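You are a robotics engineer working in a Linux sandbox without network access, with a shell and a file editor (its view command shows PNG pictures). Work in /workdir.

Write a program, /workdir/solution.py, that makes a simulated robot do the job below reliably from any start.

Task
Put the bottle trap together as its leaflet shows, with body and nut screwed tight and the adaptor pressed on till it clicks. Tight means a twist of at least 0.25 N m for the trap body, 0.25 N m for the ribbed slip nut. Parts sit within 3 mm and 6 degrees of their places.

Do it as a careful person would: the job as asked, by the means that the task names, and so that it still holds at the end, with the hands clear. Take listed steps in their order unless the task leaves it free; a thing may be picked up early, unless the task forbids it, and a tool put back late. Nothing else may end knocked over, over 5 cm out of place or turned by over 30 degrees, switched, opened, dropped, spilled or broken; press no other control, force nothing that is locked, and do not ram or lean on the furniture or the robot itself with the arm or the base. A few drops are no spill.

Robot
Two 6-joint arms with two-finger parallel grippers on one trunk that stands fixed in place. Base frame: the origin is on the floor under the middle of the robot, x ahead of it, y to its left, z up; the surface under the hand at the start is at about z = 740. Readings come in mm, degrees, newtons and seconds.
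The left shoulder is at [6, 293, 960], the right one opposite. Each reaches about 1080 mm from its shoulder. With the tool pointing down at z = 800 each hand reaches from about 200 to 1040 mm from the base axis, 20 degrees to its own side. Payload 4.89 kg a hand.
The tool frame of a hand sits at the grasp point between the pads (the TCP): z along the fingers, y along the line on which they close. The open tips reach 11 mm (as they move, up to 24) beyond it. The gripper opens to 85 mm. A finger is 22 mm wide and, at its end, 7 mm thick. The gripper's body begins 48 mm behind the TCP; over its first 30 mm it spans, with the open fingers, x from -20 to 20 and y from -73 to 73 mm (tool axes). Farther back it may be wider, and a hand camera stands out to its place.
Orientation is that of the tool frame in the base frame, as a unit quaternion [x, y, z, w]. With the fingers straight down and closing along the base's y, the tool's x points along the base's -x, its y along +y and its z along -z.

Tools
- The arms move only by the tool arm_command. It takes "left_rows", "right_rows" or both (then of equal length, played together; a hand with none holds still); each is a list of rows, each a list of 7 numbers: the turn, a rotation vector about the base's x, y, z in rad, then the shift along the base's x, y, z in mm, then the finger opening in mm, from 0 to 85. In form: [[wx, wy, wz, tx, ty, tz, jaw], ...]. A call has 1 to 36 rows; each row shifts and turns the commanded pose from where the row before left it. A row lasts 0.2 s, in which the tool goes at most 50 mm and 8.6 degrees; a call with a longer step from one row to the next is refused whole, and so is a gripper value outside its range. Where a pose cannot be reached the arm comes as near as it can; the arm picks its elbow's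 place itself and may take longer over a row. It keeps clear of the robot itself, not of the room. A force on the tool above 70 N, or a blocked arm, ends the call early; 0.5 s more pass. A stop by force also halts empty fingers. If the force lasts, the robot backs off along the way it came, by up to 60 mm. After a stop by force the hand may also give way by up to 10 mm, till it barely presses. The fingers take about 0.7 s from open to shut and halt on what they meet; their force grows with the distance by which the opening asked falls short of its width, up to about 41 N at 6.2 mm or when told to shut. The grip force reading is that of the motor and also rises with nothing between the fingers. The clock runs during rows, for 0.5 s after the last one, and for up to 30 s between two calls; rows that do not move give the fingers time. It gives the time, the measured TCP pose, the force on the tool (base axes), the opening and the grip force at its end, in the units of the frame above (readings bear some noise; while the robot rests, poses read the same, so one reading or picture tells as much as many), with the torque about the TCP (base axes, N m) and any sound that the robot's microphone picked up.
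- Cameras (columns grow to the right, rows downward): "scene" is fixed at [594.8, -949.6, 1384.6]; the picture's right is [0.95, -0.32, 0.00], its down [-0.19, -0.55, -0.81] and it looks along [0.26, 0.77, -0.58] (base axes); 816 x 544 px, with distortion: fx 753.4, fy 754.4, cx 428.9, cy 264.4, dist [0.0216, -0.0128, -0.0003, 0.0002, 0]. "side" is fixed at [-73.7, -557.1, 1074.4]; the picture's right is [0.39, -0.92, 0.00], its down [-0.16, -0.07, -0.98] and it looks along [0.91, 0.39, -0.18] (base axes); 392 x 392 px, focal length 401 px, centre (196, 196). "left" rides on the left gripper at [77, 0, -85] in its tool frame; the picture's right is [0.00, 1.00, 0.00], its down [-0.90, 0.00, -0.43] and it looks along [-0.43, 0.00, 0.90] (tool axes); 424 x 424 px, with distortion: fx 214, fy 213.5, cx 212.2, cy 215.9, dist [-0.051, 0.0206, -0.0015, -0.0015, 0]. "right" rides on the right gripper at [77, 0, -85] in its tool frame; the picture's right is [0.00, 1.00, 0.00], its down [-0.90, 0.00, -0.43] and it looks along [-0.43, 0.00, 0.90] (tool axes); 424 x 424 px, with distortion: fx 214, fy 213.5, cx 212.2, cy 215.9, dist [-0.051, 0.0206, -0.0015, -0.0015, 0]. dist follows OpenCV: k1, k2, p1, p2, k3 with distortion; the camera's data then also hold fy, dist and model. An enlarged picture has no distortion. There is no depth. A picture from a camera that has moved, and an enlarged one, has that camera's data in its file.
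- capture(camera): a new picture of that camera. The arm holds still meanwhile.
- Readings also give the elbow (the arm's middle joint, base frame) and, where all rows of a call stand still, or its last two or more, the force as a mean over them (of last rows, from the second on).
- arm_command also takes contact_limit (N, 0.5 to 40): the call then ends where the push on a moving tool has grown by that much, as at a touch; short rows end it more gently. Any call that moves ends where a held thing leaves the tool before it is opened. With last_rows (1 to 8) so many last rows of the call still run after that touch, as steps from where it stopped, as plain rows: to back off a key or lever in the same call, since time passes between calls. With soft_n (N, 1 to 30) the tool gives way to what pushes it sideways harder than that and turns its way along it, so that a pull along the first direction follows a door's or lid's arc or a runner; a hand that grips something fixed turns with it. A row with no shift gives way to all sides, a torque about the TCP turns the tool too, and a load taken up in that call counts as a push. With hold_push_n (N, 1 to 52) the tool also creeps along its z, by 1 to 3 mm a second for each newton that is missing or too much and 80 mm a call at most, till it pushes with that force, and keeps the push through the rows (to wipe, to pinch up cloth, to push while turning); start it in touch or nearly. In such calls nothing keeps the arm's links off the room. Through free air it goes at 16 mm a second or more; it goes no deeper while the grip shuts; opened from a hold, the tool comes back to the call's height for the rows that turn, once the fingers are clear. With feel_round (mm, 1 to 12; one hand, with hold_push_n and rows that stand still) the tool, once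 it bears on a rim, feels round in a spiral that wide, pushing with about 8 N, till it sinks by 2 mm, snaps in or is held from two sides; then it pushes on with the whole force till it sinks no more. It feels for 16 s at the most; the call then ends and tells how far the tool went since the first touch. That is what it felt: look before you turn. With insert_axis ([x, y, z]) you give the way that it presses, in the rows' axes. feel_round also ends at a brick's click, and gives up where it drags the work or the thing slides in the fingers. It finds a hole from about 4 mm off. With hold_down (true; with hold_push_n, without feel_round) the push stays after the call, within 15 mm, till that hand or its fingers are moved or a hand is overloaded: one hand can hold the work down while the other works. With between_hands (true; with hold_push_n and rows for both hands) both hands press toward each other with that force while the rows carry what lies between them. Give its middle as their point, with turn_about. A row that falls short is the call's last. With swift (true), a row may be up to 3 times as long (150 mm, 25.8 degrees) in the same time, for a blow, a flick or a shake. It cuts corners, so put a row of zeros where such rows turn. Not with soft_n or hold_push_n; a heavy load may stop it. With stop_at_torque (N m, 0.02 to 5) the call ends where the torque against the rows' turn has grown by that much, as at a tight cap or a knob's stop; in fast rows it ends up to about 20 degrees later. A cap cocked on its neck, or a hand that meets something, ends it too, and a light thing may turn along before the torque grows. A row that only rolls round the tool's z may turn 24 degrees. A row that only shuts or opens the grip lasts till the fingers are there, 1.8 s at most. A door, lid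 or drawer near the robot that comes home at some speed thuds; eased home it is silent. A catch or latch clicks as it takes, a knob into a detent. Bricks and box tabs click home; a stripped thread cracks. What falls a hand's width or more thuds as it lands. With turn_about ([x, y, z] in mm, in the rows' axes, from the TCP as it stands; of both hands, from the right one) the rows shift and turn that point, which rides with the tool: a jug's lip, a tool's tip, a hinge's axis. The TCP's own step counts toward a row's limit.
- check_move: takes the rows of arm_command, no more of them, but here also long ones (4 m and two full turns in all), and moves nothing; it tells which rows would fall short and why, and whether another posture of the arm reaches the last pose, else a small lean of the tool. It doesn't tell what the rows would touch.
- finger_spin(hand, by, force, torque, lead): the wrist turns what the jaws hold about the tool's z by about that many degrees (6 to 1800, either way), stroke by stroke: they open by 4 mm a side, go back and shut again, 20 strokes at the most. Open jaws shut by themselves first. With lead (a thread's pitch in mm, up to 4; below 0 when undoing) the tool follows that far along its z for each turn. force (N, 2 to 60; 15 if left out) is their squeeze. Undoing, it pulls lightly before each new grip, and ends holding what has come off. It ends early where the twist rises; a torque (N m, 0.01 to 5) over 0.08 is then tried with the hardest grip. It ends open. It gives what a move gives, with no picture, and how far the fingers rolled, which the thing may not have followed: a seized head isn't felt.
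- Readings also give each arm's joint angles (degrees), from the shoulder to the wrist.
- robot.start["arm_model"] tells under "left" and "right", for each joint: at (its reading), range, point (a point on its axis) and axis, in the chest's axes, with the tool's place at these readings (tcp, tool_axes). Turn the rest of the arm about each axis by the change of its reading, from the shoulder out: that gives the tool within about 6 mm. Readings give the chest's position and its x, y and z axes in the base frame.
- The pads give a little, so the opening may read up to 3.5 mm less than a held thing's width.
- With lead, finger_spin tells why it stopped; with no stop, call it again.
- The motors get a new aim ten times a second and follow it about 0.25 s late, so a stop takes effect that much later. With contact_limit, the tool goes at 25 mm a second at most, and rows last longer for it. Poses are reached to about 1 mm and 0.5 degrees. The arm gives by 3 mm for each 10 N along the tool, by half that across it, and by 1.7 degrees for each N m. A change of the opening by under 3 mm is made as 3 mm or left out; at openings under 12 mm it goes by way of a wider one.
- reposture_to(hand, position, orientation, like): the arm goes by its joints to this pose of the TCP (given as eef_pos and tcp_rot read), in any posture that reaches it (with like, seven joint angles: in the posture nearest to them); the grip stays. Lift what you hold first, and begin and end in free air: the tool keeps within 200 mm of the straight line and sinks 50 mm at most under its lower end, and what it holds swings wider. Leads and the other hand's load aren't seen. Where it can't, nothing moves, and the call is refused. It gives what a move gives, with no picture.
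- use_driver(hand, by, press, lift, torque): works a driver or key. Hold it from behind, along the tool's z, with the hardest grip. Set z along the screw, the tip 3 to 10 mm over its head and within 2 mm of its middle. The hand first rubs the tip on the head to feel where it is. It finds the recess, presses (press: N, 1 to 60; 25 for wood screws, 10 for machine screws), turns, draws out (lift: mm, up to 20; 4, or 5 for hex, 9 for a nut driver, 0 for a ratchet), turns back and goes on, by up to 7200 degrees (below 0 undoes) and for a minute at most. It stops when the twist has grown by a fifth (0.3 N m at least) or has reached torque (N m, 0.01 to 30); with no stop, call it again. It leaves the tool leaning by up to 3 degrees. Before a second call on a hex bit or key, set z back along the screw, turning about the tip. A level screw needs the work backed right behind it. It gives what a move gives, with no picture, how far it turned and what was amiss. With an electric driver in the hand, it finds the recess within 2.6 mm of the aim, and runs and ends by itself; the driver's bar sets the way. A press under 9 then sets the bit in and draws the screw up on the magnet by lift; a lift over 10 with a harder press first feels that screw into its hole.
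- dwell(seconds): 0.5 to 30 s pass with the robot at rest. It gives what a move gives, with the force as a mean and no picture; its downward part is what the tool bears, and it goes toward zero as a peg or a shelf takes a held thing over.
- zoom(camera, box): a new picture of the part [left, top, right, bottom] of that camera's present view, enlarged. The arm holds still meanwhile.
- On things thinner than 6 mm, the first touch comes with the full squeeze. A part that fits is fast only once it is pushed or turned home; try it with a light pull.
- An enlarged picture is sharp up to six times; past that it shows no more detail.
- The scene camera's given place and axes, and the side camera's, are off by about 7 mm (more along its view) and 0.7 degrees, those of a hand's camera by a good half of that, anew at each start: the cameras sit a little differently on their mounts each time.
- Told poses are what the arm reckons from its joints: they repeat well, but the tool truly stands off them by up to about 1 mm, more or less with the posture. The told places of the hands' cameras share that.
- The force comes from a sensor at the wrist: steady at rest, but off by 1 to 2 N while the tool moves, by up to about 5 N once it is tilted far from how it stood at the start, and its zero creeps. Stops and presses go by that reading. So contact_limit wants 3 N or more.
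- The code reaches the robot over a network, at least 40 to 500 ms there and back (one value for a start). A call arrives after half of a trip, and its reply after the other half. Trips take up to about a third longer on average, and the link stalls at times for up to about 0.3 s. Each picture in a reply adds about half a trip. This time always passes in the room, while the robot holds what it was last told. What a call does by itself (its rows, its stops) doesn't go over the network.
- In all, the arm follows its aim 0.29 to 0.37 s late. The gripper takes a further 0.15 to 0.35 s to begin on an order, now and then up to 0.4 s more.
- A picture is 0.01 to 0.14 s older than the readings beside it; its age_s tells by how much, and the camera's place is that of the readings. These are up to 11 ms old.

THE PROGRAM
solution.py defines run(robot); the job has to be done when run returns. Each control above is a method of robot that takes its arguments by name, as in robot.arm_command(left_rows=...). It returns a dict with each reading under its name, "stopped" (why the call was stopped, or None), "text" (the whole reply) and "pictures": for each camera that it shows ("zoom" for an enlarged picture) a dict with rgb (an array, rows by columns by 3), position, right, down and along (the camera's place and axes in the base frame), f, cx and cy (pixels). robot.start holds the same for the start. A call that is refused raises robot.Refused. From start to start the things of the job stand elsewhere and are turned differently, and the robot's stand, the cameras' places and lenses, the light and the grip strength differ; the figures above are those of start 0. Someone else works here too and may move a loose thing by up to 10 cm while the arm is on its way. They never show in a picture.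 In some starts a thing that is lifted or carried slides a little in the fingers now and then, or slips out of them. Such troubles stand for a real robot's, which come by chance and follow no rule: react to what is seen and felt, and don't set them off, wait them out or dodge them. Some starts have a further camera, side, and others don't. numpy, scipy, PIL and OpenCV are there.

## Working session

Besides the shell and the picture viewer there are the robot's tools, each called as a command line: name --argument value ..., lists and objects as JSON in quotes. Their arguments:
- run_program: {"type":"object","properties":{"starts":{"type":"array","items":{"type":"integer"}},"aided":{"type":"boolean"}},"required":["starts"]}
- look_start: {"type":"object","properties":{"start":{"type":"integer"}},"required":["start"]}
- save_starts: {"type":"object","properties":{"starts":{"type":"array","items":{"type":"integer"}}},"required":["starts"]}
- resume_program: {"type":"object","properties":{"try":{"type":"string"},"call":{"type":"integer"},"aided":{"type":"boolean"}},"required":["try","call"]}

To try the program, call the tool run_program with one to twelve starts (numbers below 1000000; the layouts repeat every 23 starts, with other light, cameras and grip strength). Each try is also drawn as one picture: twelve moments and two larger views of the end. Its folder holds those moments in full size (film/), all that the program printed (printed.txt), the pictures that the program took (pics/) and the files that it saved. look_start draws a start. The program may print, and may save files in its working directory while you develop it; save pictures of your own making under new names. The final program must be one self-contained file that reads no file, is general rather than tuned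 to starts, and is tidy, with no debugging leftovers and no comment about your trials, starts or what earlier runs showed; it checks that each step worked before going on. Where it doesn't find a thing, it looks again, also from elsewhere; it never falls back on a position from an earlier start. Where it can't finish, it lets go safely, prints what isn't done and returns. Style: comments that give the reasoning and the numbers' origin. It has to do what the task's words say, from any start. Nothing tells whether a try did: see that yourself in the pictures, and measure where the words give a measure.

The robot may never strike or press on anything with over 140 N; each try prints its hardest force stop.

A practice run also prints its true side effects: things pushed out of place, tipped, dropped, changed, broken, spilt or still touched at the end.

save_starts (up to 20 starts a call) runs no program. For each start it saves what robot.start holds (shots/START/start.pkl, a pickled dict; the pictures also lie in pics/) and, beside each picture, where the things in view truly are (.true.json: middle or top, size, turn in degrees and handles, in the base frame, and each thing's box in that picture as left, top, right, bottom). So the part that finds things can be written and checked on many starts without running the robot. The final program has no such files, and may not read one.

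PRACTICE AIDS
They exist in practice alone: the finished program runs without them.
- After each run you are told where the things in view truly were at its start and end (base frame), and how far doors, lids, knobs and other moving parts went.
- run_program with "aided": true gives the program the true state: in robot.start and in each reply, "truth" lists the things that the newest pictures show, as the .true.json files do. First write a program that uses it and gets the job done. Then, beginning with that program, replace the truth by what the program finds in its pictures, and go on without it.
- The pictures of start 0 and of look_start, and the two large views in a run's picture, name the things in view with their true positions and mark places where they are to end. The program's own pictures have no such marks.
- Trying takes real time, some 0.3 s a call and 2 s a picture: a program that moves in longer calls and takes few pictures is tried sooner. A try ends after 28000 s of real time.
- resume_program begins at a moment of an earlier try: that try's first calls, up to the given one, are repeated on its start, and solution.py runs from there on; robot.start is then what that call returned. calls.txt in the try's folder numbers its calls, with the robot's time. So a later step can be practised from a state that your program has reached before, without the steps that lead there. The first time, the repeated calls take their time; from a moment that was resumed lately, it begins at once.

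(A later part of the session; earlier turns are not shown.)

```bash
cd /workdir/dev; cat src/70_assembly.py
```

```text
# ---------------------------------------------------------------------------
# The job
# ---------------------------------------------------------------------------

MATES = {SIEVE: BOWL, SEAL: BOWL, BODY: BOWL, TUBE: BODY, WASHER: TUBE, NUT: TUBE, ADAPTOR: TUBE}
# How far above its seat a part comes to rest when it is merely set on: on the start of
# its thread, or on the bead that it has to click over.
PROUD = {BODY: 6.0, NUT: 6.0, ADAPTOR: 5.0}
PITCH = 2.5  # of both threads
TIGHT = 0.4  # the 0.25 asked for, 0.05 that a thread takes to run, and a margin for the sensor
CLICK = 28.0  # more than the 24 N that the firmest push fit takes
HOME = 1.5  # how far a part may stand above its seat: half of what the task allows
ATTEMPTS = 9
DOCK_ROOM = 66.0  # the radius that the outlet sweeps, with a margin
MOORED = np.array([3, 3, 0.2, 0.5, 0.5, 3])  # play of the trap in the helper's hand, which gives a little


class Dock:
    """A place for the bowl by the table's near edge, with the way in which the helper holds it there.

    Its own friction on the mat would not take the twist. The hand lies nearly level, to be under the
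    outlet's sweep, with its tips 7 mm past the axis between the table and the flange; what sticks
    out below it is beyond the table's edge.
    """

    # The wrist flipped or not, the hand's yaw and pitch, and the bowl's x on the mat. Where the
    # robot stands close to the table, only a flipped wrist fits between them, coming from aside.
    STANCES = [(False, 0, 10, -155), (True, 25, 18, -146), (True, 40, 18, -163), (True, 50, 18, -179)]

    def __init__(self, mat, place, flipped, yaw, pitch):
        self.place, self.flipped = place, flipped
        R = mat.R @ about("z", yaw) @ about("y", 90 + pitch) @ about("z", 180 * flipped)
        self.pose = Frame(place + 14 * (UP - R[:, 2]), R)
        self.before = self.pose + (5 * UP - 70 * self.pose.z)
        self.above = self.before + 150 * UP
        self.hand = (Hand(GRIPS[BOWL].width), self.pose)
        self.footprint = [(place, DOCK_ROOM), (self.pose.at(-45), 80.0), (self.pose.at(-100), 80.0)]

    def room_from(self, points):
        return min(length((points - middle)[:, :2]).min() - radius for middle, radius in self.footprint)


class Assembler(Handler):
    """Builds the trap up from the bowl, in the leaflet's order."""

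    def __init__(self, robot):
        super().__init__(robot)
        self.built = [BOWL]
        self.way_back = []  # the helper's, while it is at the table
        self.snags = []  # places of the bowl at which the helper has met something

    # Holding the bowl

    def helper_reaches(self, dock):
        """Whether the helper gets to a dock clear of the room, the robot's beam and the other arm."""
        arm, helper = self.arm, self.helper.turned_over() if dock.flipped else self.helper
        way = [helper.pose, dock.above, dock.before, dock.pose + 8 * UP]
        if helper.flipped != dock.flipped or Bench(self.bench.mat).spare(helper, way, 70.0) < 0:
            return False
        limbs = np.vstack([helper.limbs(pose) for pose in way[1:]])
        corners = self.bench.mat.out(grid([-1, 1], [-1, 1], [1]) * [*MAT_HALF, 100])
        others = np.vstack([points for p in corners if (points := arm.limbs(arm.posed(p, 0))) is not None])
        return (length(limbs[:, None] - others).min() > 2 * LIMB_RADIUS + 10
                and length((limbs[6:, ::2] - BEAM_EDGE).clip(0)).min() > LIMB_RADIUS - 8)

    def docks(self):
        """The docks that both hands reach, in the first stance that has several."""
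        mat, bowl = self.bench.mat, self.where(BOWL).p
        docks = []
        for *stance, x in Dock.STANCES:
            places = mat.out(grid([x], span(135, 9.0), [0]))
            places = [bowl, *places] if length(places - bowl).min() < 7 else places
            docks += [dock for place in places if self.workable(place)
                      if self.helper_reaches(dock := Dock(mat, place, *stance))]
            if len(docks) >= 8:
                break
        if not docks:
            raise Setback("there is no place that both hands reach")
        return docks

    def choose_dock(self):
        """The dock that needs the least clearing, and the things that are in its way."""
        options = []
        for dock in self.docks():
            room = {solid: dock.room_from(frame.out(solid.skin)) for solid, frame in self.bench.others(BOWL)}
            crowd, far = [solid for solid in room if room[solid] < 0], length(dock.place - self.things[BOWL].p)
            # Each thing that has to be moved costs more than all the room or distance that a dock saves.
            cost = 100 * len(crowd) - min([15, *room.values()]) + 40 * (far > 1) + far / 30
            options.append((cost + 300 * sum(length(dock.place - snag) < 30 for snag in self.snags), (dock, crowd)))
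        dock, crowd = cheapest(options)
        return dock, crowd or self.boxed_in(dock)

    def boxed_in(self, dock):
        """The parts that the hand could not get at, past the trap and the helper, when their turn comes."""
        parts = []
        for count, part in enumerate(PARTS[1:], 1):
            later = {solid: self.where(solid) for solid in PARTS[count:]}
            bench = Bench(self.bench.mat, {joined(PARTS[:count]).core: Frame(dock.place), **later}, [dock.hand])
            if not bench.best_pose(self.arm, part, CARRYING[part]):
                parts.append(part)
        return parts

    def moor(self):
        """Stand the bowl by the table's edge and have the helper hold it there."""
        for _ in range(8):
            self.find_lost()
            dock, crowd = self.choose_dock()
            LOG("dock", dock.place, heading(dock.pose.z @ self.bench.mat.R), [solid.name for solid in crowd])
            self.reserved = [(middle, radius + 10) for middle, radius in dock.footprint]
            if crowd:
                self.rehome(crowd[0])
            elif length(dock.place - self.things[BOWL].p) > 1:
                self.rehome(BOWL, [dock.place])
            else:
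                return self.hold_bowl(dock)
        raise Setback("the bowl does not get to the table's edge")

    def hold_bowl(self, dock):
        """Bring the helper's fingers round the bowl, and see that they have it."""
        arm, helper = self.arm, self.helper
        # The working hand watches from beyond the bowl, its camera turned away from the wall.
        mat = self.bench.mat
        lookouts = [arm.posed(dock.place + 70 * mat.x + 190 * UP, roll) for roll in span(150, 30)]
        self.travel(cheapest([(pose.x @ mat.y, pose) for pose in lookouts]))
        if dock.flipped and not helper.flipped:
            helper.flip_wrist()
        helper.opening, self.way_back = 70.0, [dock.before, dock.above, helper.pose]
        try:
            helper.move(dock.above, dock.before)
            self.glance(BOWL)
            if any(dock.room_from(frame.out(solid.skin)) < -4 for solid, frame in self.bench.others(BOWL)):
                raise Setback("something is in the helper's way")
            pose = dock.pose + (self.things[BOWL].p - dock.place) * [1, 1, 0]
            if helper.feel(pose + UP, limit=8.0):
                self.snags.append(dock.place)
                raise Setback("the helper met something on its way to the bowl")
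            helper.settle(pose)
            LOG("helper", pose.into(helper.pose.p), helper.readings["joint angles"], S=helper)
            helper.fingers(0.0)
            LOG("helper", S=helper, T=(self.robot, "bowl"))
            self.glance(BOWL)
            if abs(helper.gap - GRIPS[BOWL].width) > 3 or length((self.things[BOWL].p - pose.at(14))[:2]) > 4:
                raise Setback("the helper did not get hold of the bowl")
        except Setback:
            self.dismiss_helper()
            raise
        self.bench.hands = [(Hand(helper.gap, helper.limbs(dock.pose)), helper.pose)]

    def dismiss_helper(self):
        way, self.way_back, self.bench.hands = self.way_back, [], []
        if way:
            self.helper.fingers(70.0)
            self.helper.move(way[0], step=12.0)
            self.helper.move(*way[1:])

    def fetch(self, part):
        """Get the part into the fingers, held straight."""
        for _ in range(5):
            self.find_lost()
            if part is BODY and length(self.where(TUBE).p - self.where(self.trap).p) < DOCK_ROOM + TUBE.radius - 2:
                self.rehome(TUBE)  # It is tall enough for the outlet to sweep it over.
                continue
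            self.where(part)
            pose = self.bench.best_pose(self.arm, part, GRIPS[part], [0])
            if pose:
                return self.pick(part, GRIPS[part], pose)
            self.rehome(part)
        raise Setback(f"the {part.name} cannot be gripped straight")

    # Looking at the trap

    def look_at_trap(self):
        """An enlarged picture of the trap, from which its place and its lean are brought up to date."""
        frame = self.things[self.trap]
        picture = self.arm.picture(surround(self.trap, frame, 10))
        seen = Sighting(picture, self.trap, frame, MOORED, self.bench.others(self.trap), within=5.0)
        LOG("   trap", seen and (seen.merit, seen.support, seen.shown, seen.frame.p - self.things[self.trap].p, seen.frame.tilt), V=(picture, seen))
        if seen.support < 0.2:
            raise Setback("the trap does not show in its place")
        self.things[self.trap] = self.trap.resting(seen.frame.R) + [*seen.frame.p[:2], TABLE]
        return picture

    def find_outlet(self):
        """See from right above which way the outlet points, for the hand to keep clear of it."""
        arm, frame = self.arm, self.things[self.trap]
        poses = [arm.posed([*frame.p[:2], self.headroom + 45], roll) for roll in span(150, 30)]
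        poses = [pose + -CAMERA_OUT * pose.x for pose in poses]
        self.travel(min(poses, key=lambda pose: (self.bench.clearance(arm, pose, arm.gap) < 5, arm.turn_to(pose))))
        seen = self.bench.track(arm.picture(surround(self.trap.core, frame, 36)), self.trap, 4.0)
        LOG("   outlet", seen and (seen.support, heading(seen.frame.x)), T=(self.robot, "body"))
        if not seen or seen.support < 0.2:
            raise Setback("the trap does not show in its place")
        self.things[self.trap] = seen.frame

    def on_trap(self, picture, part, play=0.7):
        """The sighting of one part on the trap. Only the tube sits loosely enough to lean."""
        trap, lean = self.things[self.trap], 2.0 if part in (TUBE, ADAPTOR) else 0.5
        others = [(other, trap + SEATS[other] * trap.z) for other in self.built if other is not part] + self.bench.hands
        return Sighting(picture, part, trap + SEATS[part] * trap.z, np.array([0.7, 0.7, play, lean, lean, 1]), others)

    def sight(self, part):
        """Carry the part to beside the trap, with the camera right over it, and find the rim there."""
        arm, mate, trap, options = self.arm, MATES[part], self.things[self.trap], []
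        for spin in range(0, 360, 15):
            over = self.holding_at([*trap.p[:2], self.headroom + 1], spin)
            beside = over + unit(over.x * [1, 1, 0]) * -80
            down = self.holding_at(trap.at(SEATS[mate] + mate.height if self.grip.inside else SEATS[part]), spin)
            spare = min(self.spare([beside + UP, beside, over, down + 45 * UP], arm.gap, self.trap),
                        self.bench.spare(arm, [over, down + 3 * UP], self.grip.loose, self.trap))
            if spare >= 0 and abs(arm.roll(over)) < ROLL_LIMIT - 10:
                # The load had better hang over the table than beyond its edge.
                outward = 25 * (over.x @ self.bench.mat.x)
                options.append((arm.turn_to(over) / 20 - min(spare, 15) + outward, beside))
        if not options:
            raise Setback(f"the {part.name} cannot be put on as it is held")
        self.carry(cheapest(options))
        rim = self.on_trap(self.look_at_trap(), mate)
        LOG("   rim", mate.name, rim.support, rim.frame.at(mate.height) - self.things[self.trap].p, rim.frame.tilt)
        return rim.frame.at(mate.height)

    # Putting on

    def line_up(self, point, height=0.0):
        """Bring the load's axis, at that height, to a point; gives the pose that would do so exactly."""
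        arm = self.arm
        if not self.measure_held() or angle(self.in_hand.z, -UP) > 10:
            raise Setback(f"the {self.held.name} sits askew in the fingers")
        arm.move(self.holding_at(point, height=height), step=20.0)
        return arm.pose + (point - (arm.pose @ self.in_hand).at(height))

    def lower(self, rest):
        """Let the load down by touch; tells whether its foot came to that height.

        The hand gives way after each touch, which centres a part that only rubs.
        """
        arm = self.arm
        arm.tare()
        for _ in range(4):
            proud = (arm.pose @ self.in_hand).p[2] - rest
            touched = arm.feel(arm.pose + -min(proud + 3, 24) * self.things[self.trap].z, step=2.5, limit=6.0)
            LOG("put", self.held.name, "proud", (arm.pose @ self.in_hand).p[2] - rest, (arm.pose @ self.in_hand).p - self.things[self.trap].p, S=arm)
            if (arm.pose @ self.in_hand).p[2] - rest < (2.5 if touched else 0.5):
                arm.ease()
                return True
        return False

    def put_on(self, part):
        """Set the held part on the trap. One that is to be screwed or pressed stays in the fingers."""
        arm, grip = self.arm, self.grip
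        rim = self.sight(part)
        self.line_up(np.array([*rim[:2], self.headroom]))
        mouth = 20.0 if part is NUT else 0.0  # The nut is wide inside; only the hole in its top fits the tube.
        for _ in range(3):
            arm.settle(self.line_up(rim + 4 * UP, mouth))
            above = arm.pose + 8 * UP
            if self.lower(rim[2] - grip.low if grip.inside else TABLE + SEATS[part] + PROUD.get(part, 0.0)):
                if part not in PROUD:
                    self.let_go()
                self.held = None
                return self.count_in(self.built + [part])
            arm.move(above, step=10.0)
        raise Setback(f"the {part.name} catches on its way down")

    def count_in(self, parts):
        """Take these parts for the trap, and the rest for loose."""
        frame = self.things.pop(self.trap)
        self.built, self.expected = parts, [joined(parts), *PARTS[len(parts):]]
        self.things[self.trap] = frame

    def miss(self, part):
        """Count the last part as loose again, so that it is looked for on the table."""
        self.count_in(self.built[:-1])
        raise Setback(f"the {part.name} is not on the trap")

    # Making fast

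    def over_trap(self, height, opening, roll=None):
        """Bring the fingertips down the trap's axis to a height; tells by how much they fall short."""
        arm, trap = self.arm, self.things[self.trap]
        roll = arm.roll(arm.pose) if roll is None else roll
        goal = arm.posed(trap.at(height + tip_depth(opening)), np.clip(roll, -150, 150))
        self.travel(goal + trap.z * (self.trap.height + 14 - height), opening)
        arm.tare()
        arm.feel(goal, limit=6.0)
        arm.ease()
        return arm.pose.p[2] - goal.p[2]

    def gauge(self, part):
        """How far a part stands above its seat, from the height at which the fingertips meet its top."""
        self.withdraw()
        proud = self.over_trap(SEATS[part] + part.height - 6, GRIPS[part].width - 12) - 6
        LOG("   gauge", part.name, proud, S=self.arm, T=(self.robot, part.name))
        self.withdraw()
        if proud < -3.5:  # The fingers went past where its top would be.
            self.miss(part)
        return proud

    def take_hold(self, part):
        """Grip a part that is on the trap, unless it is still held and has not slid."""
        arm, grip = self.arm, GRIPS[part]
        slid = arm.pose.at(tip_depth(grip.width))[2] - TABLE - SEATS[part] - PROUD[part] - grip.low
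        if arm.opening != grip.tight or arm.gap < grip.width - 5 or abs(slid) > 2.5:
            arm.fingers(grip.loose)
            self.over_trap(SEATS[part] + self.gauge(part) + grip.low, grip.loose)
            arm.fingers(grip.tight)
        if abs(arm.gap - grip.width) > PAD_GIVE:
            arm.fingers(grip.loose)
            self.miss(part)

    def screw(self, part):
        """Screw a part down its two turns, with most of a third to spare; tells whether it took the full twist."""
        arm = self.arm
        self.take_hold(part)
        reply = arm.note(self.robot.finger_spin(hand=arm.side, by=1000, force=25, torque=TIGHT, lead=PITCH))
        LOG("spin", reply["stopped"], reply.get("fingers rolled"), reply.get("heard"), arm.pose.p[2], T=(self.robot, part.name, "bowl"))
        arm.opening = GRIPS[part].loose
        return "torque asked for" in (reply["stopped"] or "")

    def click(self, part):
        """Press the adaptor down; tells whether it was heard to click or bore more than a click takes."""
        arm = self.arm
        self.take_hold(part)
        for _ in range(6):
            arm.shift(-7 * UP, step=2.0)
            LOG("  push", S=arm)
            home = "heard" in arm.reply or arm.push > CLICK
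            if home:
                break
        arm.ease()
        arm.fingers(GRIPS[part].loose)
        return home

    def hanging(self, ring):
        """The middle of the rim that a ring has to pass, and the ring's likeliest placement if it hangs there."""
        mate, trap = MATES[ring], self.things[self.trap]
        neck = trap + SEATS[mate] * trap.z
        rim, ticks = neck.at(mate.height), span(ring.radius / 2, 2.0)
        picture = self.arm.picture(surround(ring, Frame(rim - 6 * UP), 16))
        turns = [Frame(R=about("z", yaw) @ about("y", tilt)) for yaw, tilt in grid(range(0, 360, 20), range(8, 41, 8))]
        found = search(picture, ring, rim + grid(ticks, ticks, range(-12, 1, 2)), np.array([3, 3, 3, 6, 6, 1]),
                       [(mate, neck)], turns, count=2)
        LOG("   hanging", found and (found[0].support, found[0].colour, found[0].frame.p - rim, found[0].frame.tilt), V=(picture, found and found[0]))
        return rim, found[0].frame if found else Frame(rim)

    def touch_down(self, point, gap, closing):
        """Bring the fingertips down to a point, closing along a direction; tells whether they met something."""
        poses = [self.arm.posed(point + tip_depth(gap) * UP, roll) for roll in span(90, 10)]
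        pose = max(poses, key=lambda pose: abs(pose.y @ closing))
        self.travel(self.levelled(pose, self.headroom), gap)
        self.arm.tare()
        return self.arm.feel(pose, step=2.0, limit=6.0)

    def unhook(self, ring):
        """Free a ring that hangs on a rim: 10 N on its high side rock it level, and a twist works it over."""
        arm = self.arm
        rim, seen = self.hanging(ring)
        # At a tilt of 25 degrees, the top face of the high side begins 8 mm within the ring's radius.
        if self.touch_down(np.array([*seen.p[:2], rim[2]]), 2 * ring.radius - 17, seen.z):
            arm.shift(UP * (arm.push - 10) / STIFFNESS, step=2.0)
            LOG("   firm", self.level(arm.pose) - rim[2], S=arm, T=(self.robot, ring.name, MATES[ring].name))
            arm.move(*(arm.posed(arm.pose.p, arm.roll(arm.pose) + twist) for twist in (22, -22)))
        LOG("   coax twisted", self.level(arm.pose) - rim[2], S=arm, T=(self.robot, ring.name, MATES[ring].name))
        arm.ease()

    def draw_in(self, ring):
        """Reach into a ring that hangs off to one side of a rim, and draw it to the middle."""
        arm, grip = self.arm, GRIPS[ring]
        rim, seen = self.hanging(ring)
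        start = np.array([*seen.at(ring.height + 3)[:2], rim[2] + 2])
        # With the fingers to either side of their way, the sieve's handle passes between them.
        if not self.touch_down(start, grip.loose, np.cross(UP, start - rim)):
            arm.shift((rim - start) * [1, 1, 0], step=3.0)
            arm.fingers(grip.tight)
            arm.fingers(grip.loose)
        LOG("   coax drawn", self.level(arm.pose) - rim[2], S=arm, T=(self.robot, ring.name, MATES[ring].name))
        arm.ease()

    def tamp(self, ring):
        """Press a ring down to its seat at four places."""
        for roll in (45, -45):
            self.withdraw()
            self.over_trap(SEATS[ring] + ring.height + 1, 2 * ring.radius - 4, roll)
            LOG("   coax tamp", S=self.arm, T=(self.robot, ring.name))
            self.arm.fingers(2 * ring.radius + 8)

    def shows_seated(self, part):
        """Whether the part shows at its seat."""
        self.withdraw()
        self.arm.fingers(70.0)
        seen = self.on_trap(self.look_at_trap(), part, play=2.0)
        proud = seen.frame.p[2] - TABLE - SEATS[part]
        LOG("   seat", part.name, seen.support, seen.colour, seen.shown, proud, T=(self.robot, part.name))
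        # The trap's own edges can pass for a ring's, and its shade for the tube's grey.
        return abs(proud) < 2.5 and (seen.support > 0.5 if part is TUBE else seen.support > 0.35 and seen.colour > 0.26)

    def fasten(self, part):
        """Make a part fast that is on the trap, and check it. White on white, the screwed ones hardly show."""
        if part in RINGS:
            for remedy in (self.unhook, self.draw_in, self.unhook, self.tamp, self.miss):
                if self.shows_seated(part):
                    return
                print(f"The {part.name} does not show at its seat.")
                remedy(part)
        if part in PROUD:
            home = (self.click if part is ADAPTOR else self.screw)(part) and self.gauge(part) < HOME
        else:
            home = self.shows_seated(part) or self.gauge(part) < HOME
        if not home:
            raise Setback(f"the {part.name} is not home")
        if part is BODY:
            self.find_outlet()

    def add(self, part):
        """Fit the next part, from wherever an earlier attempt has left it."""
        LOG("STATE", J=self)
        self.find_lost()
        if part in self.things:
            self.fetch(part)
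            self.put_on(part)
        elif part not in self.built:  # It is nowhere on the table, so it may have fallen onto the trap.
            self.count_in(self.built + [part])
        LOG("STATE", J=self)
        self.fasten(part)

    def release(self):
        """Have the helper let go, and see that the trap stands by itself."""
        self.arm.fingers(70.0)
        self.dismiss_helper()
        self.look_at_trap()

    def persist(self, step):
        """Try a step till it works, starting afresh with an empty hand after each setback."""
        for left in range(ATTEMPTS, 0, -1):
            try:
                self.empty_hand()
                return step()
            except (Setback, self.robot.Refused) as trouble:
                LOG("SETBACK", trouble, S=self.arm, T=(self.robot, *[part.name for part in getattr(step, "args", [BOWL])]), J=self)
                if left == 1:
                    raise Setback(str(trouble)) from trouble
                print(f"Trying again: {trouble}.")

    def stand_back(self):
        """Get both hands clear, whatever else has gone wrong."""
        for step in (self.empty_hand, lambda: self.travel(self.home(0, TABLE + 330)), self.dismiss_helper):
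            for _ in range(2):
                with suppress(Setback, self.robot.Refused):
                    step()
                    break


def run(robot):
    job = Assembler(robot)
    to_do = [("find the parts", job.settle_in), ("hold the bowl", job.moor),
             *((f"fit the {part.name}", partial(job.add, part)) for part in PARTS[1:]),
             ("leave the trap standing", job.release)]
    try:
        while to_do:
            job.persist(to_do[0][1])
            del to_do[0]
    except Setback as trouble:
        print(f"Not done: {', '.join(words for words, _ in to_do)}. Reason: {trouble}.")
    finally:
        job.stand_back()
```

```bash
cd /workdir/dev; cat src/35_arm.py src/30_vision.py
```

```text
# ---------------------------------------------------------------------------
# The arm
# ---------------------------------------------------------------------------

ROLL_LIMIT = 166.0  # the last joint's range is 175 either way
LIMB_RADIUS = 58.0  # of the joints' housings
BEAM_EDGE = np.array([165.0, 797.0])  # x and z of the upper front edge of the beam that bears the arms
CAMERA_TIP = (100, 16, -78)  # its housing's outer corner, in the tool's frame
CAMERA_OUT = 77.0  # how far its lens is from the tool's axis
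SHUT = 1.2  # an opening below this has nothing in it
PAD_GIVE = 3.5  # by how much the opening may read off a held thing's width
STIFFNESS = 1.9  # N for each mm by which the aim lies beyond what the tool bears on


def tip_depth(gap):
    """How far the fingertips reach past the TCP: they swing on links 57 mm long."""
    return 11 + 57.15 * (np.sqrt(1 - ((gap / 2 - 5) / 57.15) ** 2) - 0.755)


def hand_boxes(gap):
    """The hand as boxes in (x, |y|, z) of the tool frame: their low and high corners.

    The first three are the finger, then come the gripper's body, the wrist, its cable box and the camera.
    """
    y, tip = gap / 2, tip_depth(gap)
    boxes = np.array([
        [(-11, y, tip - 5), (11, y + 9, tip)],
        [(-11, y, tip - 40), (11, y + 14.5, tip - 5)],
        [(-20, y, -48), (20, min(73, y + 42), tip - 38)],
        [(-20, -1, -78), (20, min(73, y + 56), -48)],
        [(-30, -1, -103), (30, 50, -67)],
        [(-42, -1, -190), (42, 42, -103)],
        [(-58, -1, -170), (-35, 22, -92)],
        [(35, -1, -128), CAMERA_TIP]], float)
    return boxes[:, 0], boxes[:, 1]


class Hand:
    """A hand as something that is in the way or in the view, like a Solid; limbs are points along its arm."""

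    radius, reach, height = 0.0, 220.0, 0.0

    def __init__(self, gap, limbs=None):
        self.limbs = limbs
        self.low, self.high = hand_boxes(gap)
        half = np.vstack([grid(*(np.linspace(a, b, int((b - a) / 14) + 2) for a, b in zip(low, high)))
                          for low, high in zip(self.low, self.high)])
        self.skin = np.vstack([half, half * [1, -1, 1]])

    def hides(self, points, eye):
        apart = length(eye - eye.clip(self.low, self.high)) > 18  # A camera doesn't see its own housing.
        hidden = np.zeros(len(points), bool)
        for mirror in ([1, 1, 1], [1, -1, 1]):
            a, b = ((corner[apart, None] - eye * mirror) / ((points - eye) * mirror + 1e-9)
                    for corner in (self.low - 0.8, self.high + 0.8))
            hidden |= (np.minimum(a, b).max(axis=2).clip(0) < np.maximum(a, b).min(axis=2).clip(None, 1)).any(axis=0)
        return hidden


class Arm:
    """One arm: its kinematics, its moves and its camera."""

    def __init__(self, robot, side):
        self.robot, self.side, self.readings, self.zero = robot, side, {}, 0.0
        self.note(robot.start)
        self.opening = min(85.0, self.gap)
        model = robot.start["arm_model"][side]
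        joints = np.vstack([model["point"], model["tcp"]]) + robot.start["chest position"]
        hinge = np.array(model["axis"][1])
        self.base = joints[0]
        # The shoulder, elbow and wrist lie in parallel planes, each offset from the base's axis.
        self.offsets = (joints[2:6] - self.base) @ hinge
        self.upper, self.fore = length(np.cross(joints[3:5] - joints[2:4], hinge))
        self.knuckle = length(np.cross(joints[7] - joints[5], self.pose.z))
        self.hand = (joints[7] - joints[5]) @ self.pose.z
        self.lens = Picture(robot.start["pictures"][side])
        self.mount = self.pose.inverse() @ self.lens.camera

    def note(self, reply):
        prefix = self.side + "_"
        self.readings.update({key[len(prefix):]: value for key, value in reply.items() if key.startswith(prefix)})
        self.pose = Frame(self.readings["eef_pos"], Rotation.from_quat(self.readings["tcp_rot"]).as_matrix())
        self.gap = self.readings["finger_gap"]
        self.flipped = self.readings["joint angles"][5] < 0
        self.push = self.readings["force"][2] - self.zero
        return reply

    # Kinematics

    def plane(self, p, z):
        """For a TCP and tool axis: the wrist's centre, the hinge axis and the last link's direction."""
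        wrist = p - self.hand * z
        out = wrist - self.base
        bearing = np.arctan2(out[1], out[0]) - np.arcsin(np.clip(self.offsets[3] / length(out[:2]), -1, 1))
        hinge = np.array([-np.sin(bearing), np.cos(bearing), 0])
        return wrist, hinge, unit(np.cross(z, hinge)) * (-1 if self.flipped else 1)

    def roll(self, pose):
        """The last joint's angle, anticlockwise as seen from behind the hand."""
        link = self.plane(pose.p, pose.z)[2]
        return heading([-link @ pose.x, -link @ pose.y])

    def turn_to(self, pose):
        return abs(self.roll(pose) - self.roll(self.pose))

    def posed(self, p, roll, z=-UP):
        link = self.plane(np.asarray(p, float), z)[2]
        return Frame(p, np.column_stack([-link, np.cross(link, z), z]) @ about("z", -roll))

    def limbs(self, pose):
        """Points along the arm's links, elbow up; None if the pose is out of reach."""
        wrist, hinge, link = self.plane(pose.p, pose.z)
        knuckle = wrist - self.knuckle * link
        chord = knuckle - self.offsets[3] * hinge - self.base
        far = length(chord)
        # The last 8 mm of the reach take the elbow's last 16 degrees, where it steers badly.
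        if not 200 < far < self.upper + self.fore - 8 or abs(self.roll(pose)) > ROLL_LIMIT + 3:
            return None
        along = (far ** 2 + self.upper ** 2 - self.fore ** 2) / (2 * far)
        elbow = (along * chord + np.sqrt(self.upper ** 2 - along ** 2) * np.cross(chord, hinge)) / far
        upper_arm = self.base + self.offsets[0] * hinge + np.linspace(0 * elbow, elbow, 6)
        forearm = self.base + self.offsets[1] * hinge + np.linspace(elbow, chord, 6)
        return np.vstack([upper_arm, forearm, knuckle, wrist])

    def turned_over(self):
        """The arm as it would stand with its wrist flipped: pointing outward, in the free air ahead of the chest."""
        arm, p = copy(self), np.array([400.0, 0.0, TABLE + 260])
        if not arm.flipped:
            arm.flipped = True
            arm.pose = arm.posed(p, 0, unit(unit((p - arm.base) * [1, 1, 0]) - 0.3 * UP))
        return arm

    def between(self, a, b, step=35.0, turn=7.5):
        """Poses from a to b. Going by the last joint's angle keeps off its end stop."""
        rolls, tilt = (self.roll(a), self.roll(b)), angle(a.z, b.z)
        count = max(1, int(np.ceil(max(length(b.p - a.p) / step, np.hypot(rolls[1] - rolls[0], tilt) / turn))))
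        while True:
            poses = [a] + [self.posed(a.p + s * (b.p - a.p), rolls[0] + s * (rolls[1] - rolls[0]),
                                      rotation(np.radians(s * tilt) * unit(np.cross(a.z, b.z))) @ a.z)
                           for s in np.arange(1, count + 1) / count]
            if min(np.sum(m.R * n.R) for m, n in zip(poses, poses[1:])) > 1 + 2 * np.cos(np.radians(turn + 0.5)):
                return poses[1:]
            count += 1 + count // 10

    # Moves

    def play(self, rows, **options):
        """Run rows of a turn and a shift; tells why they were stopped, if they were."""
        for k in range(0, len(rows), 36):
            batch = [[*map(float, row), float(self.opening)] for row in rows[k:k + 36]]
            self.reply = self.note(self.robot.arm_command(**{self.side + "_rows": batch}, **options))
            if self.reply["stopped"]:
                return self.reply["stopped"]
            if "out of reach" in self.reply["text"]:
                raise OutOfReach("the arm could not reach a pose")
        return None

    def follow(self, poses, **options):
        poses = [self.pose, *poses]
        return self.play([np.r_[Rotation.from_matrix(b.R @ a.R.T).as_rotvec(), b.p - a.p]
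                          for a, b in zip(poses, poses[1:] + poses[-1:])], **options)

    def move(self, *stations, step=35.0, turn=7.5):
        legs = zip([self.pose, *stations], stations)
        stopped = stations and self.follow([pose for a, b in legs for pose in self.between(a, b, step, turn)])
        if stopped:
            raise Setback(stopped)

    def flip_wrist(self):
        """Turn the wrist over, so that its last link stands above a level hand rather than below."""
        pose, angles = self.turned_over().pose, self.readings["joint angles"]
        self.note(self.robot.reposture_to(hand=self.side, position=pose.p.tolist(), like=[*angles[:4], 0, -90, 0],
                                          orientation=Rotation.from_matrix(pose.R).as_quat().tolist()))

    def settle(self, pose):
        """Make up for what a move fell short by. The joints stick and slip by half a millimetre."""
        for _ in range(2):
            miss = pose.p - self.pose.p
            if length(miss) > 0.7:
                self.shift(0.7 * miss)

    def feel(self, pose, step=4.0, limit=5.0):
        """Go toward a pose till something is touched; tells whether it was."""
        stopped = self.follow(self.between(self.pose, pose, step), contact_limit=limit)
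        if stopped and "left the tool" in stopped:
            raise Setback(stopped)
        return bool(stopped)

    def shift(self, by, step=4.0):
        """Shift the arm's aim, which under a load lies beyond the measured pose."""
        count = int(length(by) / step) + 1
        return self.play([np.r_[0, 0, 0, by / count]] * count + [np.zeros(6)])

    def ease(self):
        """Take the push off. The aim stays where it is put, so the hand would drop as it opens."""
        if self.push > 2:
            self.shift(UP * (self.push - 1) / STIFFNESS, step=8.0)

    def tare(self):
        """Take the present readings for no load, since the sensor's zero creeps."""
        self.zero, self.push = self.readings["force"][2], 0.0

    def rest(self):
        self.play(np.zeros((3, 6)))

    def fingers(self, opening):
        if opening != self.opening:
            self.opening = opening
            self.rest()

    # The hand's camera

    def picture(self, points=None):
        """The camera's whole view, or an enlarged picture of the part that holds the points."""
        if points is None:
            reply = self.robot.capture(camera=self.side)
        else:
            self.lens.camera = self.pose @ self.mount
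            reply = self.robot.zoom(camera=self.side, box=self.lens.box(points))
        pose, hand, eye = self.pose, Hand(self.gap), self.mount.p
        return Picture(reply["pictures"][self.side if points is None else "zoom"], pose @ self.mount,
                       lambda points: hand.hides(pose.into(points), eye))

    def calibrate(self, groups):
        """Correct the camera's mount till each group of sightings shows one place on the table; gives those."""
        sightings = [(k, s) for k, group in enumerate(groups) for s in group]
        poses = [s.picture.camera @ self.mount.inverse() for _, s in sightings]
        # A sighting is good to half a pixel across the view and, going by size, to 1 % along it.
        rays = [s.frame.p - s.picture.camera.p for _, s in sightings]
        scatters = [(0.1 + 0.5 / s.picture.scale(s.frame.p)) ** 2 * np.eye(3) + 0.01 ** 2 * np.outer(ray, ray)
                    for (_, s), ray in zip(sightings, rays)]
        weights = np.linalg.inv(np.linalg.cholesky(scatters))

        def mount(x):
            return self.mount @ Frame(x[:3], rotation(np.radians(x[3:6])))

        def misfit(x):
            places = x[6:].reshape(-1, 2)
            errors = [weight @ ((pose @ mount(x)).out(s.picture.camera.into(s.frame.p)) - [*places[k], TABLE])
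                      for (k, s), pose, weight in zip(sightings, poses, weights)]
            # The mount as given is off by no more than some 8 mm and half a degree.
            return np.r_[np.ravel(errors), x[:3] / 8.0, x[3:6] / 0.5]

        x = np.r_[np.zeros(6), np.ravel([group[0].frame.p[:2] for group in groups])]
        for loss in ("soft_l1", "cauchy"):
            x = least_squares(misfit, x, loss=loss).x
        LOG("mount", x[:6], np.median(np.abs(misfit(x))), misfit(x)[-15:-6])
        self.mount = mount(x)
        return x[6:].reshape(-1, 2)


# ---------------------------------------------------------------------------
# Seeing
# ---------------------------------------------------------------------------

class Picture:
    """An undistorted picture with the camera's placement and a test for what blocks its view."""

    def __init__(self, data, camera=None, blocked=None):
        self.camera = camera or Frame(data["position"], np.column_stack([data["right"], data["down"], data["along"]]))
        self.blocked = blocked or (lambda points: np.zeros(len(points), bool))
        self.f, self.centre = float(data["f"]), np.array([data["cx"], data["cy"]]) - 0.5
        rgb = np.asarray(data["rgb"], np.float32)
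        if data.get("dist") is not None:
            lens, ideal = (np.array([[self.f, 0, self.centre[0]], [0, fy, self.centre[1]], [0, 0, 1]])
                           for fy in (data.get("fy", self.f), self.f))
            maps = cv2.initUndistortRectifyMap(
                lens, np.array(data["dist"], float), None, ideal, rgb.shape[1::-1], cv2.CV_32FC1)
            rgb = cv2.remap(rgb, *maps, cv2.INTER_CUBIC, borderMode=cv2.BORDER_REPLICATE)
        # Logarithms make an edge in shadow count as much as one in full light; the 20 grey
        # levels keep the grain of dark places down.
        self.log = np.log(rgb.clip(0) + 20)
        self.size = np.array(rgb.shape[1::-1])
        self.slopes = {}

    def pixels(self, points):
        seen = self.camera.into(points)
        return self.centre + self.f * seen[..., :2] / np.maximum(seen[..., 2:], 1.0)

    def shows(self, points):
        pixels = self.pixels(points)
        return ((pixels > 1) & (pixels < self.size - 2)).all(axis=1) & ~self.blocked(points)

    def box(self, points):
        """The box round some points, with a margin, at the picture's aspect and within it."""
        pixels = self.pixels(points).clip(0, self.size)
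        low, high = pixels.min(axis=0), pixels.max(axis=0)
        half = self.size / 2 * np.clip(((high - low + 20) / self.size).max(), 1 / 6, 1)
        middle = np.clip((low + high) / 2, half, self.size - half)
        return [int(round(v)) for v in (*(middle - half), *(middle + half))]

    def scale(self, point):
        """Pixels per mm at a point."""
        return self.f / max(self.camera.into(point)[2], 40.0)

    def slope(self, blur):
        """The change to the right and downward per blur radius, for each colour."""
        blur = 1.25 ** round(np.log(max(blur, 0.8)) / np.log(1.25))
        if blur not in self.slopes:
            smooth = cv2.GaussianBlur(self.log, (0, 0), blur)
            dx, dy = (cv2.Sobel(smooth, -1, *order, scale=blur / 8) for order in ((1, 0), (0, 1)))
            xx, xy, yy = (dx * dx).sum(axis=2), (dx * dy).sum(axis=2), (dy * dy).sum(axis=2)
            size = np.sqrt(xx + yy) + 1e-9
            grain = float(np.percentile(size[::3, ::3], 35))
            # The direction as a doubled angle, so that it is alike for light on dark and dark on light.
            direction = (xx - yy + 2j * xy) / (size * (size + 0.04 + 2 * grain))
            direction[[0, -1], :] = direction[:, [0, -1]] = 0
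            self.slopes[blur] = dx, dy, direction.astype(np.complex64), grain
        return self.slopes[blur]

    def trace(self, solid, frame, spacing):
        """A placed solid's edge points, with their pixels and their normals in the picture."""
        points, tangents = solid.edges(frame, self.camera.p, spacing)
        pixels = self.pixels(points)
        along = unit(self.pixels(points + 0.01 * tangents) - pixels)
        return points, pixels, along[:, ::-1] * [-1, 1]


def sample(image, pixels):
    pixels = np.atleast_3d(pixels).reshape(len(pixels), -1, 2).astype(np.float32)
    return cv2.remap(image, pixels, None, cv2.INTER_CUBIC, borderMode=cv2.BORDER_REPLICATE)


def in_sight(picture, points, others):
    """Which points the picture shows, past the hand and past other placed solids."""
    shown = picture.shows(points)
    for solid, frame in others:
        middle = frame.at(solid.height / 2) - picture.camera.p
        passes_by = length(np.cross(unit(points - picture.camera.p), middle))
        near = shown & (passes_by < np.hypot(solid.reach, solid.height / 2))
        if near.any():
            shown[near] = ~solid.hides(frame.into(points[near]), frame.into(picture.camera.p))
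    return shown


def resemblance(picture, solid, R, places, step, pool=np.mean):
    """How well the picture's edges follow the solid's, turned by R, at each of many places."""
    scores = np.zeros(len(places))
    # Within a tile of a third of its distance the solid shows much the same edges.
    tile = length(places.mean(axis=0) - picture.camera.p) / 3
    tiles = np.round((places - places.mean(axis=0)) / tile) @ [1, 100, 10000]
    for members in (np.flatnonzero(tiles == key) for key in np.unique(tiles)):
        middle = Frame(places[members].mean(axis=0), R)
        if not picture.shows(places[members][::max(1, len(members) // 40)] + solid.height / 2 * middle.z).any():
            continue
        points, _, normals = picture.trace(solid, middle, 6.0)
        direction = picture.slope(0.5 * step * picture.scale(points.mean(axis=0)))[2]
        shifts = ((places[members] - middle.p) @ picture.camera.R).astype(np.float32)
        x, y, z = (a[:, None] + b for a, b in zip(shifts.T, picture.camera.into(points).astype(np.float32).T))
        zoom = np.float32(picture.f) / np.maximum(z, 1)
        column, row = ((v * zoom + np.float32(c + 0.5)).astype(np.int32).clip(0, int(n) - 1)
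                       for v, c, n in zip((x, y), picture.centre, picture.size))
        expected = ((normals[:, 0] - 1j * normals[:, 1]) ** 2).astype(np.complex64)
        scores[members] = pool((direction.ravel()[row * int(picture.size[0]) + column] * expected).real, axis=1)
    return scores


def candidates(picture, solid, turns, places, step, count):
    """The likeliest placements among the given turns and places, well apart from each other."""
    scores = np.array([resemblance(picture, solid, turn.R, places + turn.p, step) for turn in turns])
    best, scores = scores.argmax(axis=0), scores.max(axis=0)
    found = []
    while len(found) < count and scores.max() > 0.05:
        k = scores.argmax()
        found.append(turns[best[k]] + places[k])
        scores[length(places - places[k]) < 4 * step] = 0
    return found


def colour_match(picture, solid, frame, others=()):
    """How much more of the solid's silhouette than of its surround has its colour (up to 1)."""
    pixels = picture.pixels(frame.out(solid.skin))
    cell = 1.5 * picture.scale(frame.at(solid.height / 2))
    low, high = np.clip([pixels.min(axis=0) - 5 * cell, pixels.max(axis=0) + 5 * cell], 0, picture.size - 1)
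    ticks = [np.arange(a, b + cell, cell) for a, b in zip(low, high)]
    pixels = grid(*ticks)
    rays = unit(np.column_stack([(pixels - picture.centre) / picture.f, np.ones(len(pixels))]))
    far = length(frame.at(solid.height / 2) - picture.camera.p)
    inside = solid.hides(frame.into(picture.camera.out(2 * far * rays)), frame.into(picture.camera.p))
    near = cv2.dilate(inside.reshape(len(ticks[0]), -1).astype(np.uint8), np.ones((7, 7), np.uint8)).ravel() > 0
    near[near] = in_sight(picture, picture.camera.out(far * rays[near]), others)
    inside = inside[near]
    if min(inside.sum(), (~inside).sum()) < 20:
        return 0.0
    red, green, blue = sample(picture.log, pixels[near])[:, 0].T
    # The parts are neutral, blue or deep green, on a red mat and a pale green table.
    tint = green - (red + blue) / 2
    neutral = (green - red > -0.19) & (np.abs(tint) < 0.09)
    light = green - np.median(green[~inside])
    tests = {
        "white": neutral & (light > -0.3),
        "grey": neutral & (light > -0.7) & (light < 0.9),
        "black": (light < np.where(neutral, 0.1, -0.4)) & (tint < 0.2) & (blue < red + 0.1),
        "green": tint > 0.27,
        "blue": (blue > red) & (blue > green)}
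    like = np.any([tests[shape.colour] for shape, _ in solid.pieces], axis=0)
    return like[inside].mean() * (1 - like[~inside].mean())


class Sighting:
    """A solid's placement, refined from a guess till its edges lie on the picture's.

    play says how far it may be from the guess: three shifts and three turns, in the base's
    axes and about the point of its axis at the height pivot. The support is the share of its
    edges that the picture bears out; the merit also goes by its colour, unless the edges leave no doubt.
    """

    SEEDS = np.vstack([np.zeros(6), np.random.default_rng(0).normal(size=(80, 6))])

    def __init__(self, picture, solid, guess, play, others=(), pivot=0.0, within=3.0):
        self.picture, self.solid, self.frame, self.others = picture, solid, guess, others
        self.support = self.colour = self.merit = self.evidence = 0.0
        stiffness = np.diag(1 / np.r_[play[:3], np.radians(play[3:])] ** 2)
        moved = np.zeros(6)
        for reach in sorted({max(within, 3.0), 3.0, 1.2, 0.5}, reverse=True):
            points, pixels, normals = picture.trace(solid, self.frame, 2.5)
            shown = in_sight(picture, points, others)
            self.shown = shown.mean()
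            if shown.sum() < 20:
                return
            points, pixels, normals = points[shown], pixels[shown], normals[shown]
            centre = self.frame.at(pivot)
            scale = picture.scale(points.mean(axis=0))
            motions = [*np.eye(3), *(np.cross(axis, points - centre) for axis in np.eye(3))]
            effect = np.stack([((picture.pixels(points + 1e-4 * m) - pixels) * normals).sum(axis=1) / 1e-4
                               for m in motions], axis=1)
            # Edges count as matched within the model's error, the pixels' and that of working linearly.
            tolerance = np.hypot(0.45, scale * (0.1 + 0.1 * reach))
            change = self.best_change(pixels, normals, effect, max(reach * scale, 1.5), tolerance, stiffness, moved)
            moved += change
            R = rotation(change[3:]) @ self.frame.R
            self.frame = Frame(centre + change[:3] - pivot * R[:, 2], R)
        self.colour = colour_match(picture, solid, self.frame, others)
        # Up to 0.3 of the edges can match by chance, so what is mostly hidden counts for less.
        self.evidence = (self.support - 0.3) * len(points)
        self.merit = self.support * max(self.colour, self.support - 0.15) * min(1.0, self.shown / 0.6)

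    def nearest_edges(self, pixels, normals, offsets, blur):
        """For each offset along each normal: where the nearest edge is, and how clear (0 to 1)."""
        dx, dy, _, grain = self.picture.slope(blur)
        dx, dy = (sample(d, pixels[:, None] + offsets[:, None] * normals[:, None]) for d in (dx, dy))
        nx, ny = normals[:, None, :1], normals[:, None, 1:]
        across, along = length(dx * nx + dy * ny), length(dy * nx - dx * ny)
        before, after = np.roll(across, 1, axis=1), np.roll(across, -1, axis=1)
        peak = (across > before) & (across >= after) & (across > 2 * along) & (across > 2 * grain)
        peak[:, [0, -1]] = False
        place = offsets + 0.5 * (offsets[1] - offsets[0]) * (after - before) / (2 * across - before - after + 1e-9)
        place = np.where(peak, place, 1e3)
        index = np.arange(len(offsets))
        left = np.maximum.accumulate(np.where(peak, index, 0), axis=1)
        right = np.minimum.accumulate(np.where(peak, index, index[-1])[:, ::-1], axis=1)[:, ::-1]
        rows = np.arange(len(pixels))[:, None]
        nearest = np.where(np.abs(place[rows, left] - offsets) < np.abs(place[rows, right] - offsets), left, right)
        clear = across ** 2 / (across ** 2 + (3 * grain + 0.003) ** 2)
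        return place[rows, nearest], clear[rows, nearest]

    def best_change(self, pixels, normals, effect, reach, tolerance, stiffness, moved):
        """Chamfers put like edges 1 mm apart, so the match is run from many seeds and the best kept."""
        step = max(0.5, tolerance / 3)
        offsets = span(1.5 * reach + 2, step)
        edge, clear = self.nearest_edges(pixels, normals, offsets, 0.8 * tolerance)
        rows = np.arange(len(pixels))
        scatter = np.linalg.inv(effect.T @ effect * 12 / (len(pixels) * reach ** 2) + stiffness)
        changes = self.SEEDS @ np.linalg.cholesky(scatter).T
        # Neighbouring points share their errors: about ten count as one measurement.
        worth = 0.1 / tolerance ** 2
        products = (effect[:, :, None] * effect[:, None, :]).reshape(-1, 36)
        for width in tolerance * np.array([3, 2, 2, 1.5, 1, 1, 1]):
            shifts = changes @ effect.T
            bins = np.rint((shifts - offsets[0]) / step).astype(int).clip(0, len(offsets) - 1)
            match = 1 / (1 + ((edge[rows, bins] - shifts) / width) ** 2)
            weights = worth * clear[rows, bins] * match ** 2
            normal = (weights @ products).reshape(-1, 6, 6)
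            pull = (weights * edge[rows, bins]) @ effect - stiffness @ moved
            changes = np.linalg.solve(normal + stiffness, pull[..., None])[..., 0]
        support = (clear[rows, bins] * match).sum(axis=1)
        best = np.argmax(0.1 * support - ((changes + moved) ** 2 @ stiffness).sum(axis=1))
        self.support = support[best] / len(pixels)
        return changes[best]


def search(picture, solid, places, play, others=(), turns=(Frame(),), count=20, step=2.0, pivot=0.0):
    """Sightings of a solid at the given places and turns, the most convincing first."""
    found = []
    for guess in candidates(picture, solid.core, turns, places, step, count):
        if count < 5 or colour_match(picture, solid.core, guess, others) > 0.15:
            found.append(Sighting(picture, solid.core, guess, play, others, pivot, 1.5 * step))
    found.sort(key=lambda sighting: -sighting.merit)
    found = [a for k, a in enumerate(found) if all(length(a.frame.p - b.frame.p) > 20 for b in found[:k])][:3]
    if solid.core is not solid:
        # The round core was found first; the outlet may point any way from it.
        for k, core in enumerate(found):
            spins = [Frame(R=core.frame.R @ about("z", spin)) for spin in range(0, 360, 5)]
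            scores = [resemblance(picture, solid, spin.R, core.frame.p[None], 3.0, np.sum)[0] for spin in spins]
            found[k] = Sighting(picture, solid, spins[np.argmax(scores)] + core.frame.p, play, others, pivot)
    return sorted(found, key=lambda sighting: -sighting.merit)
```

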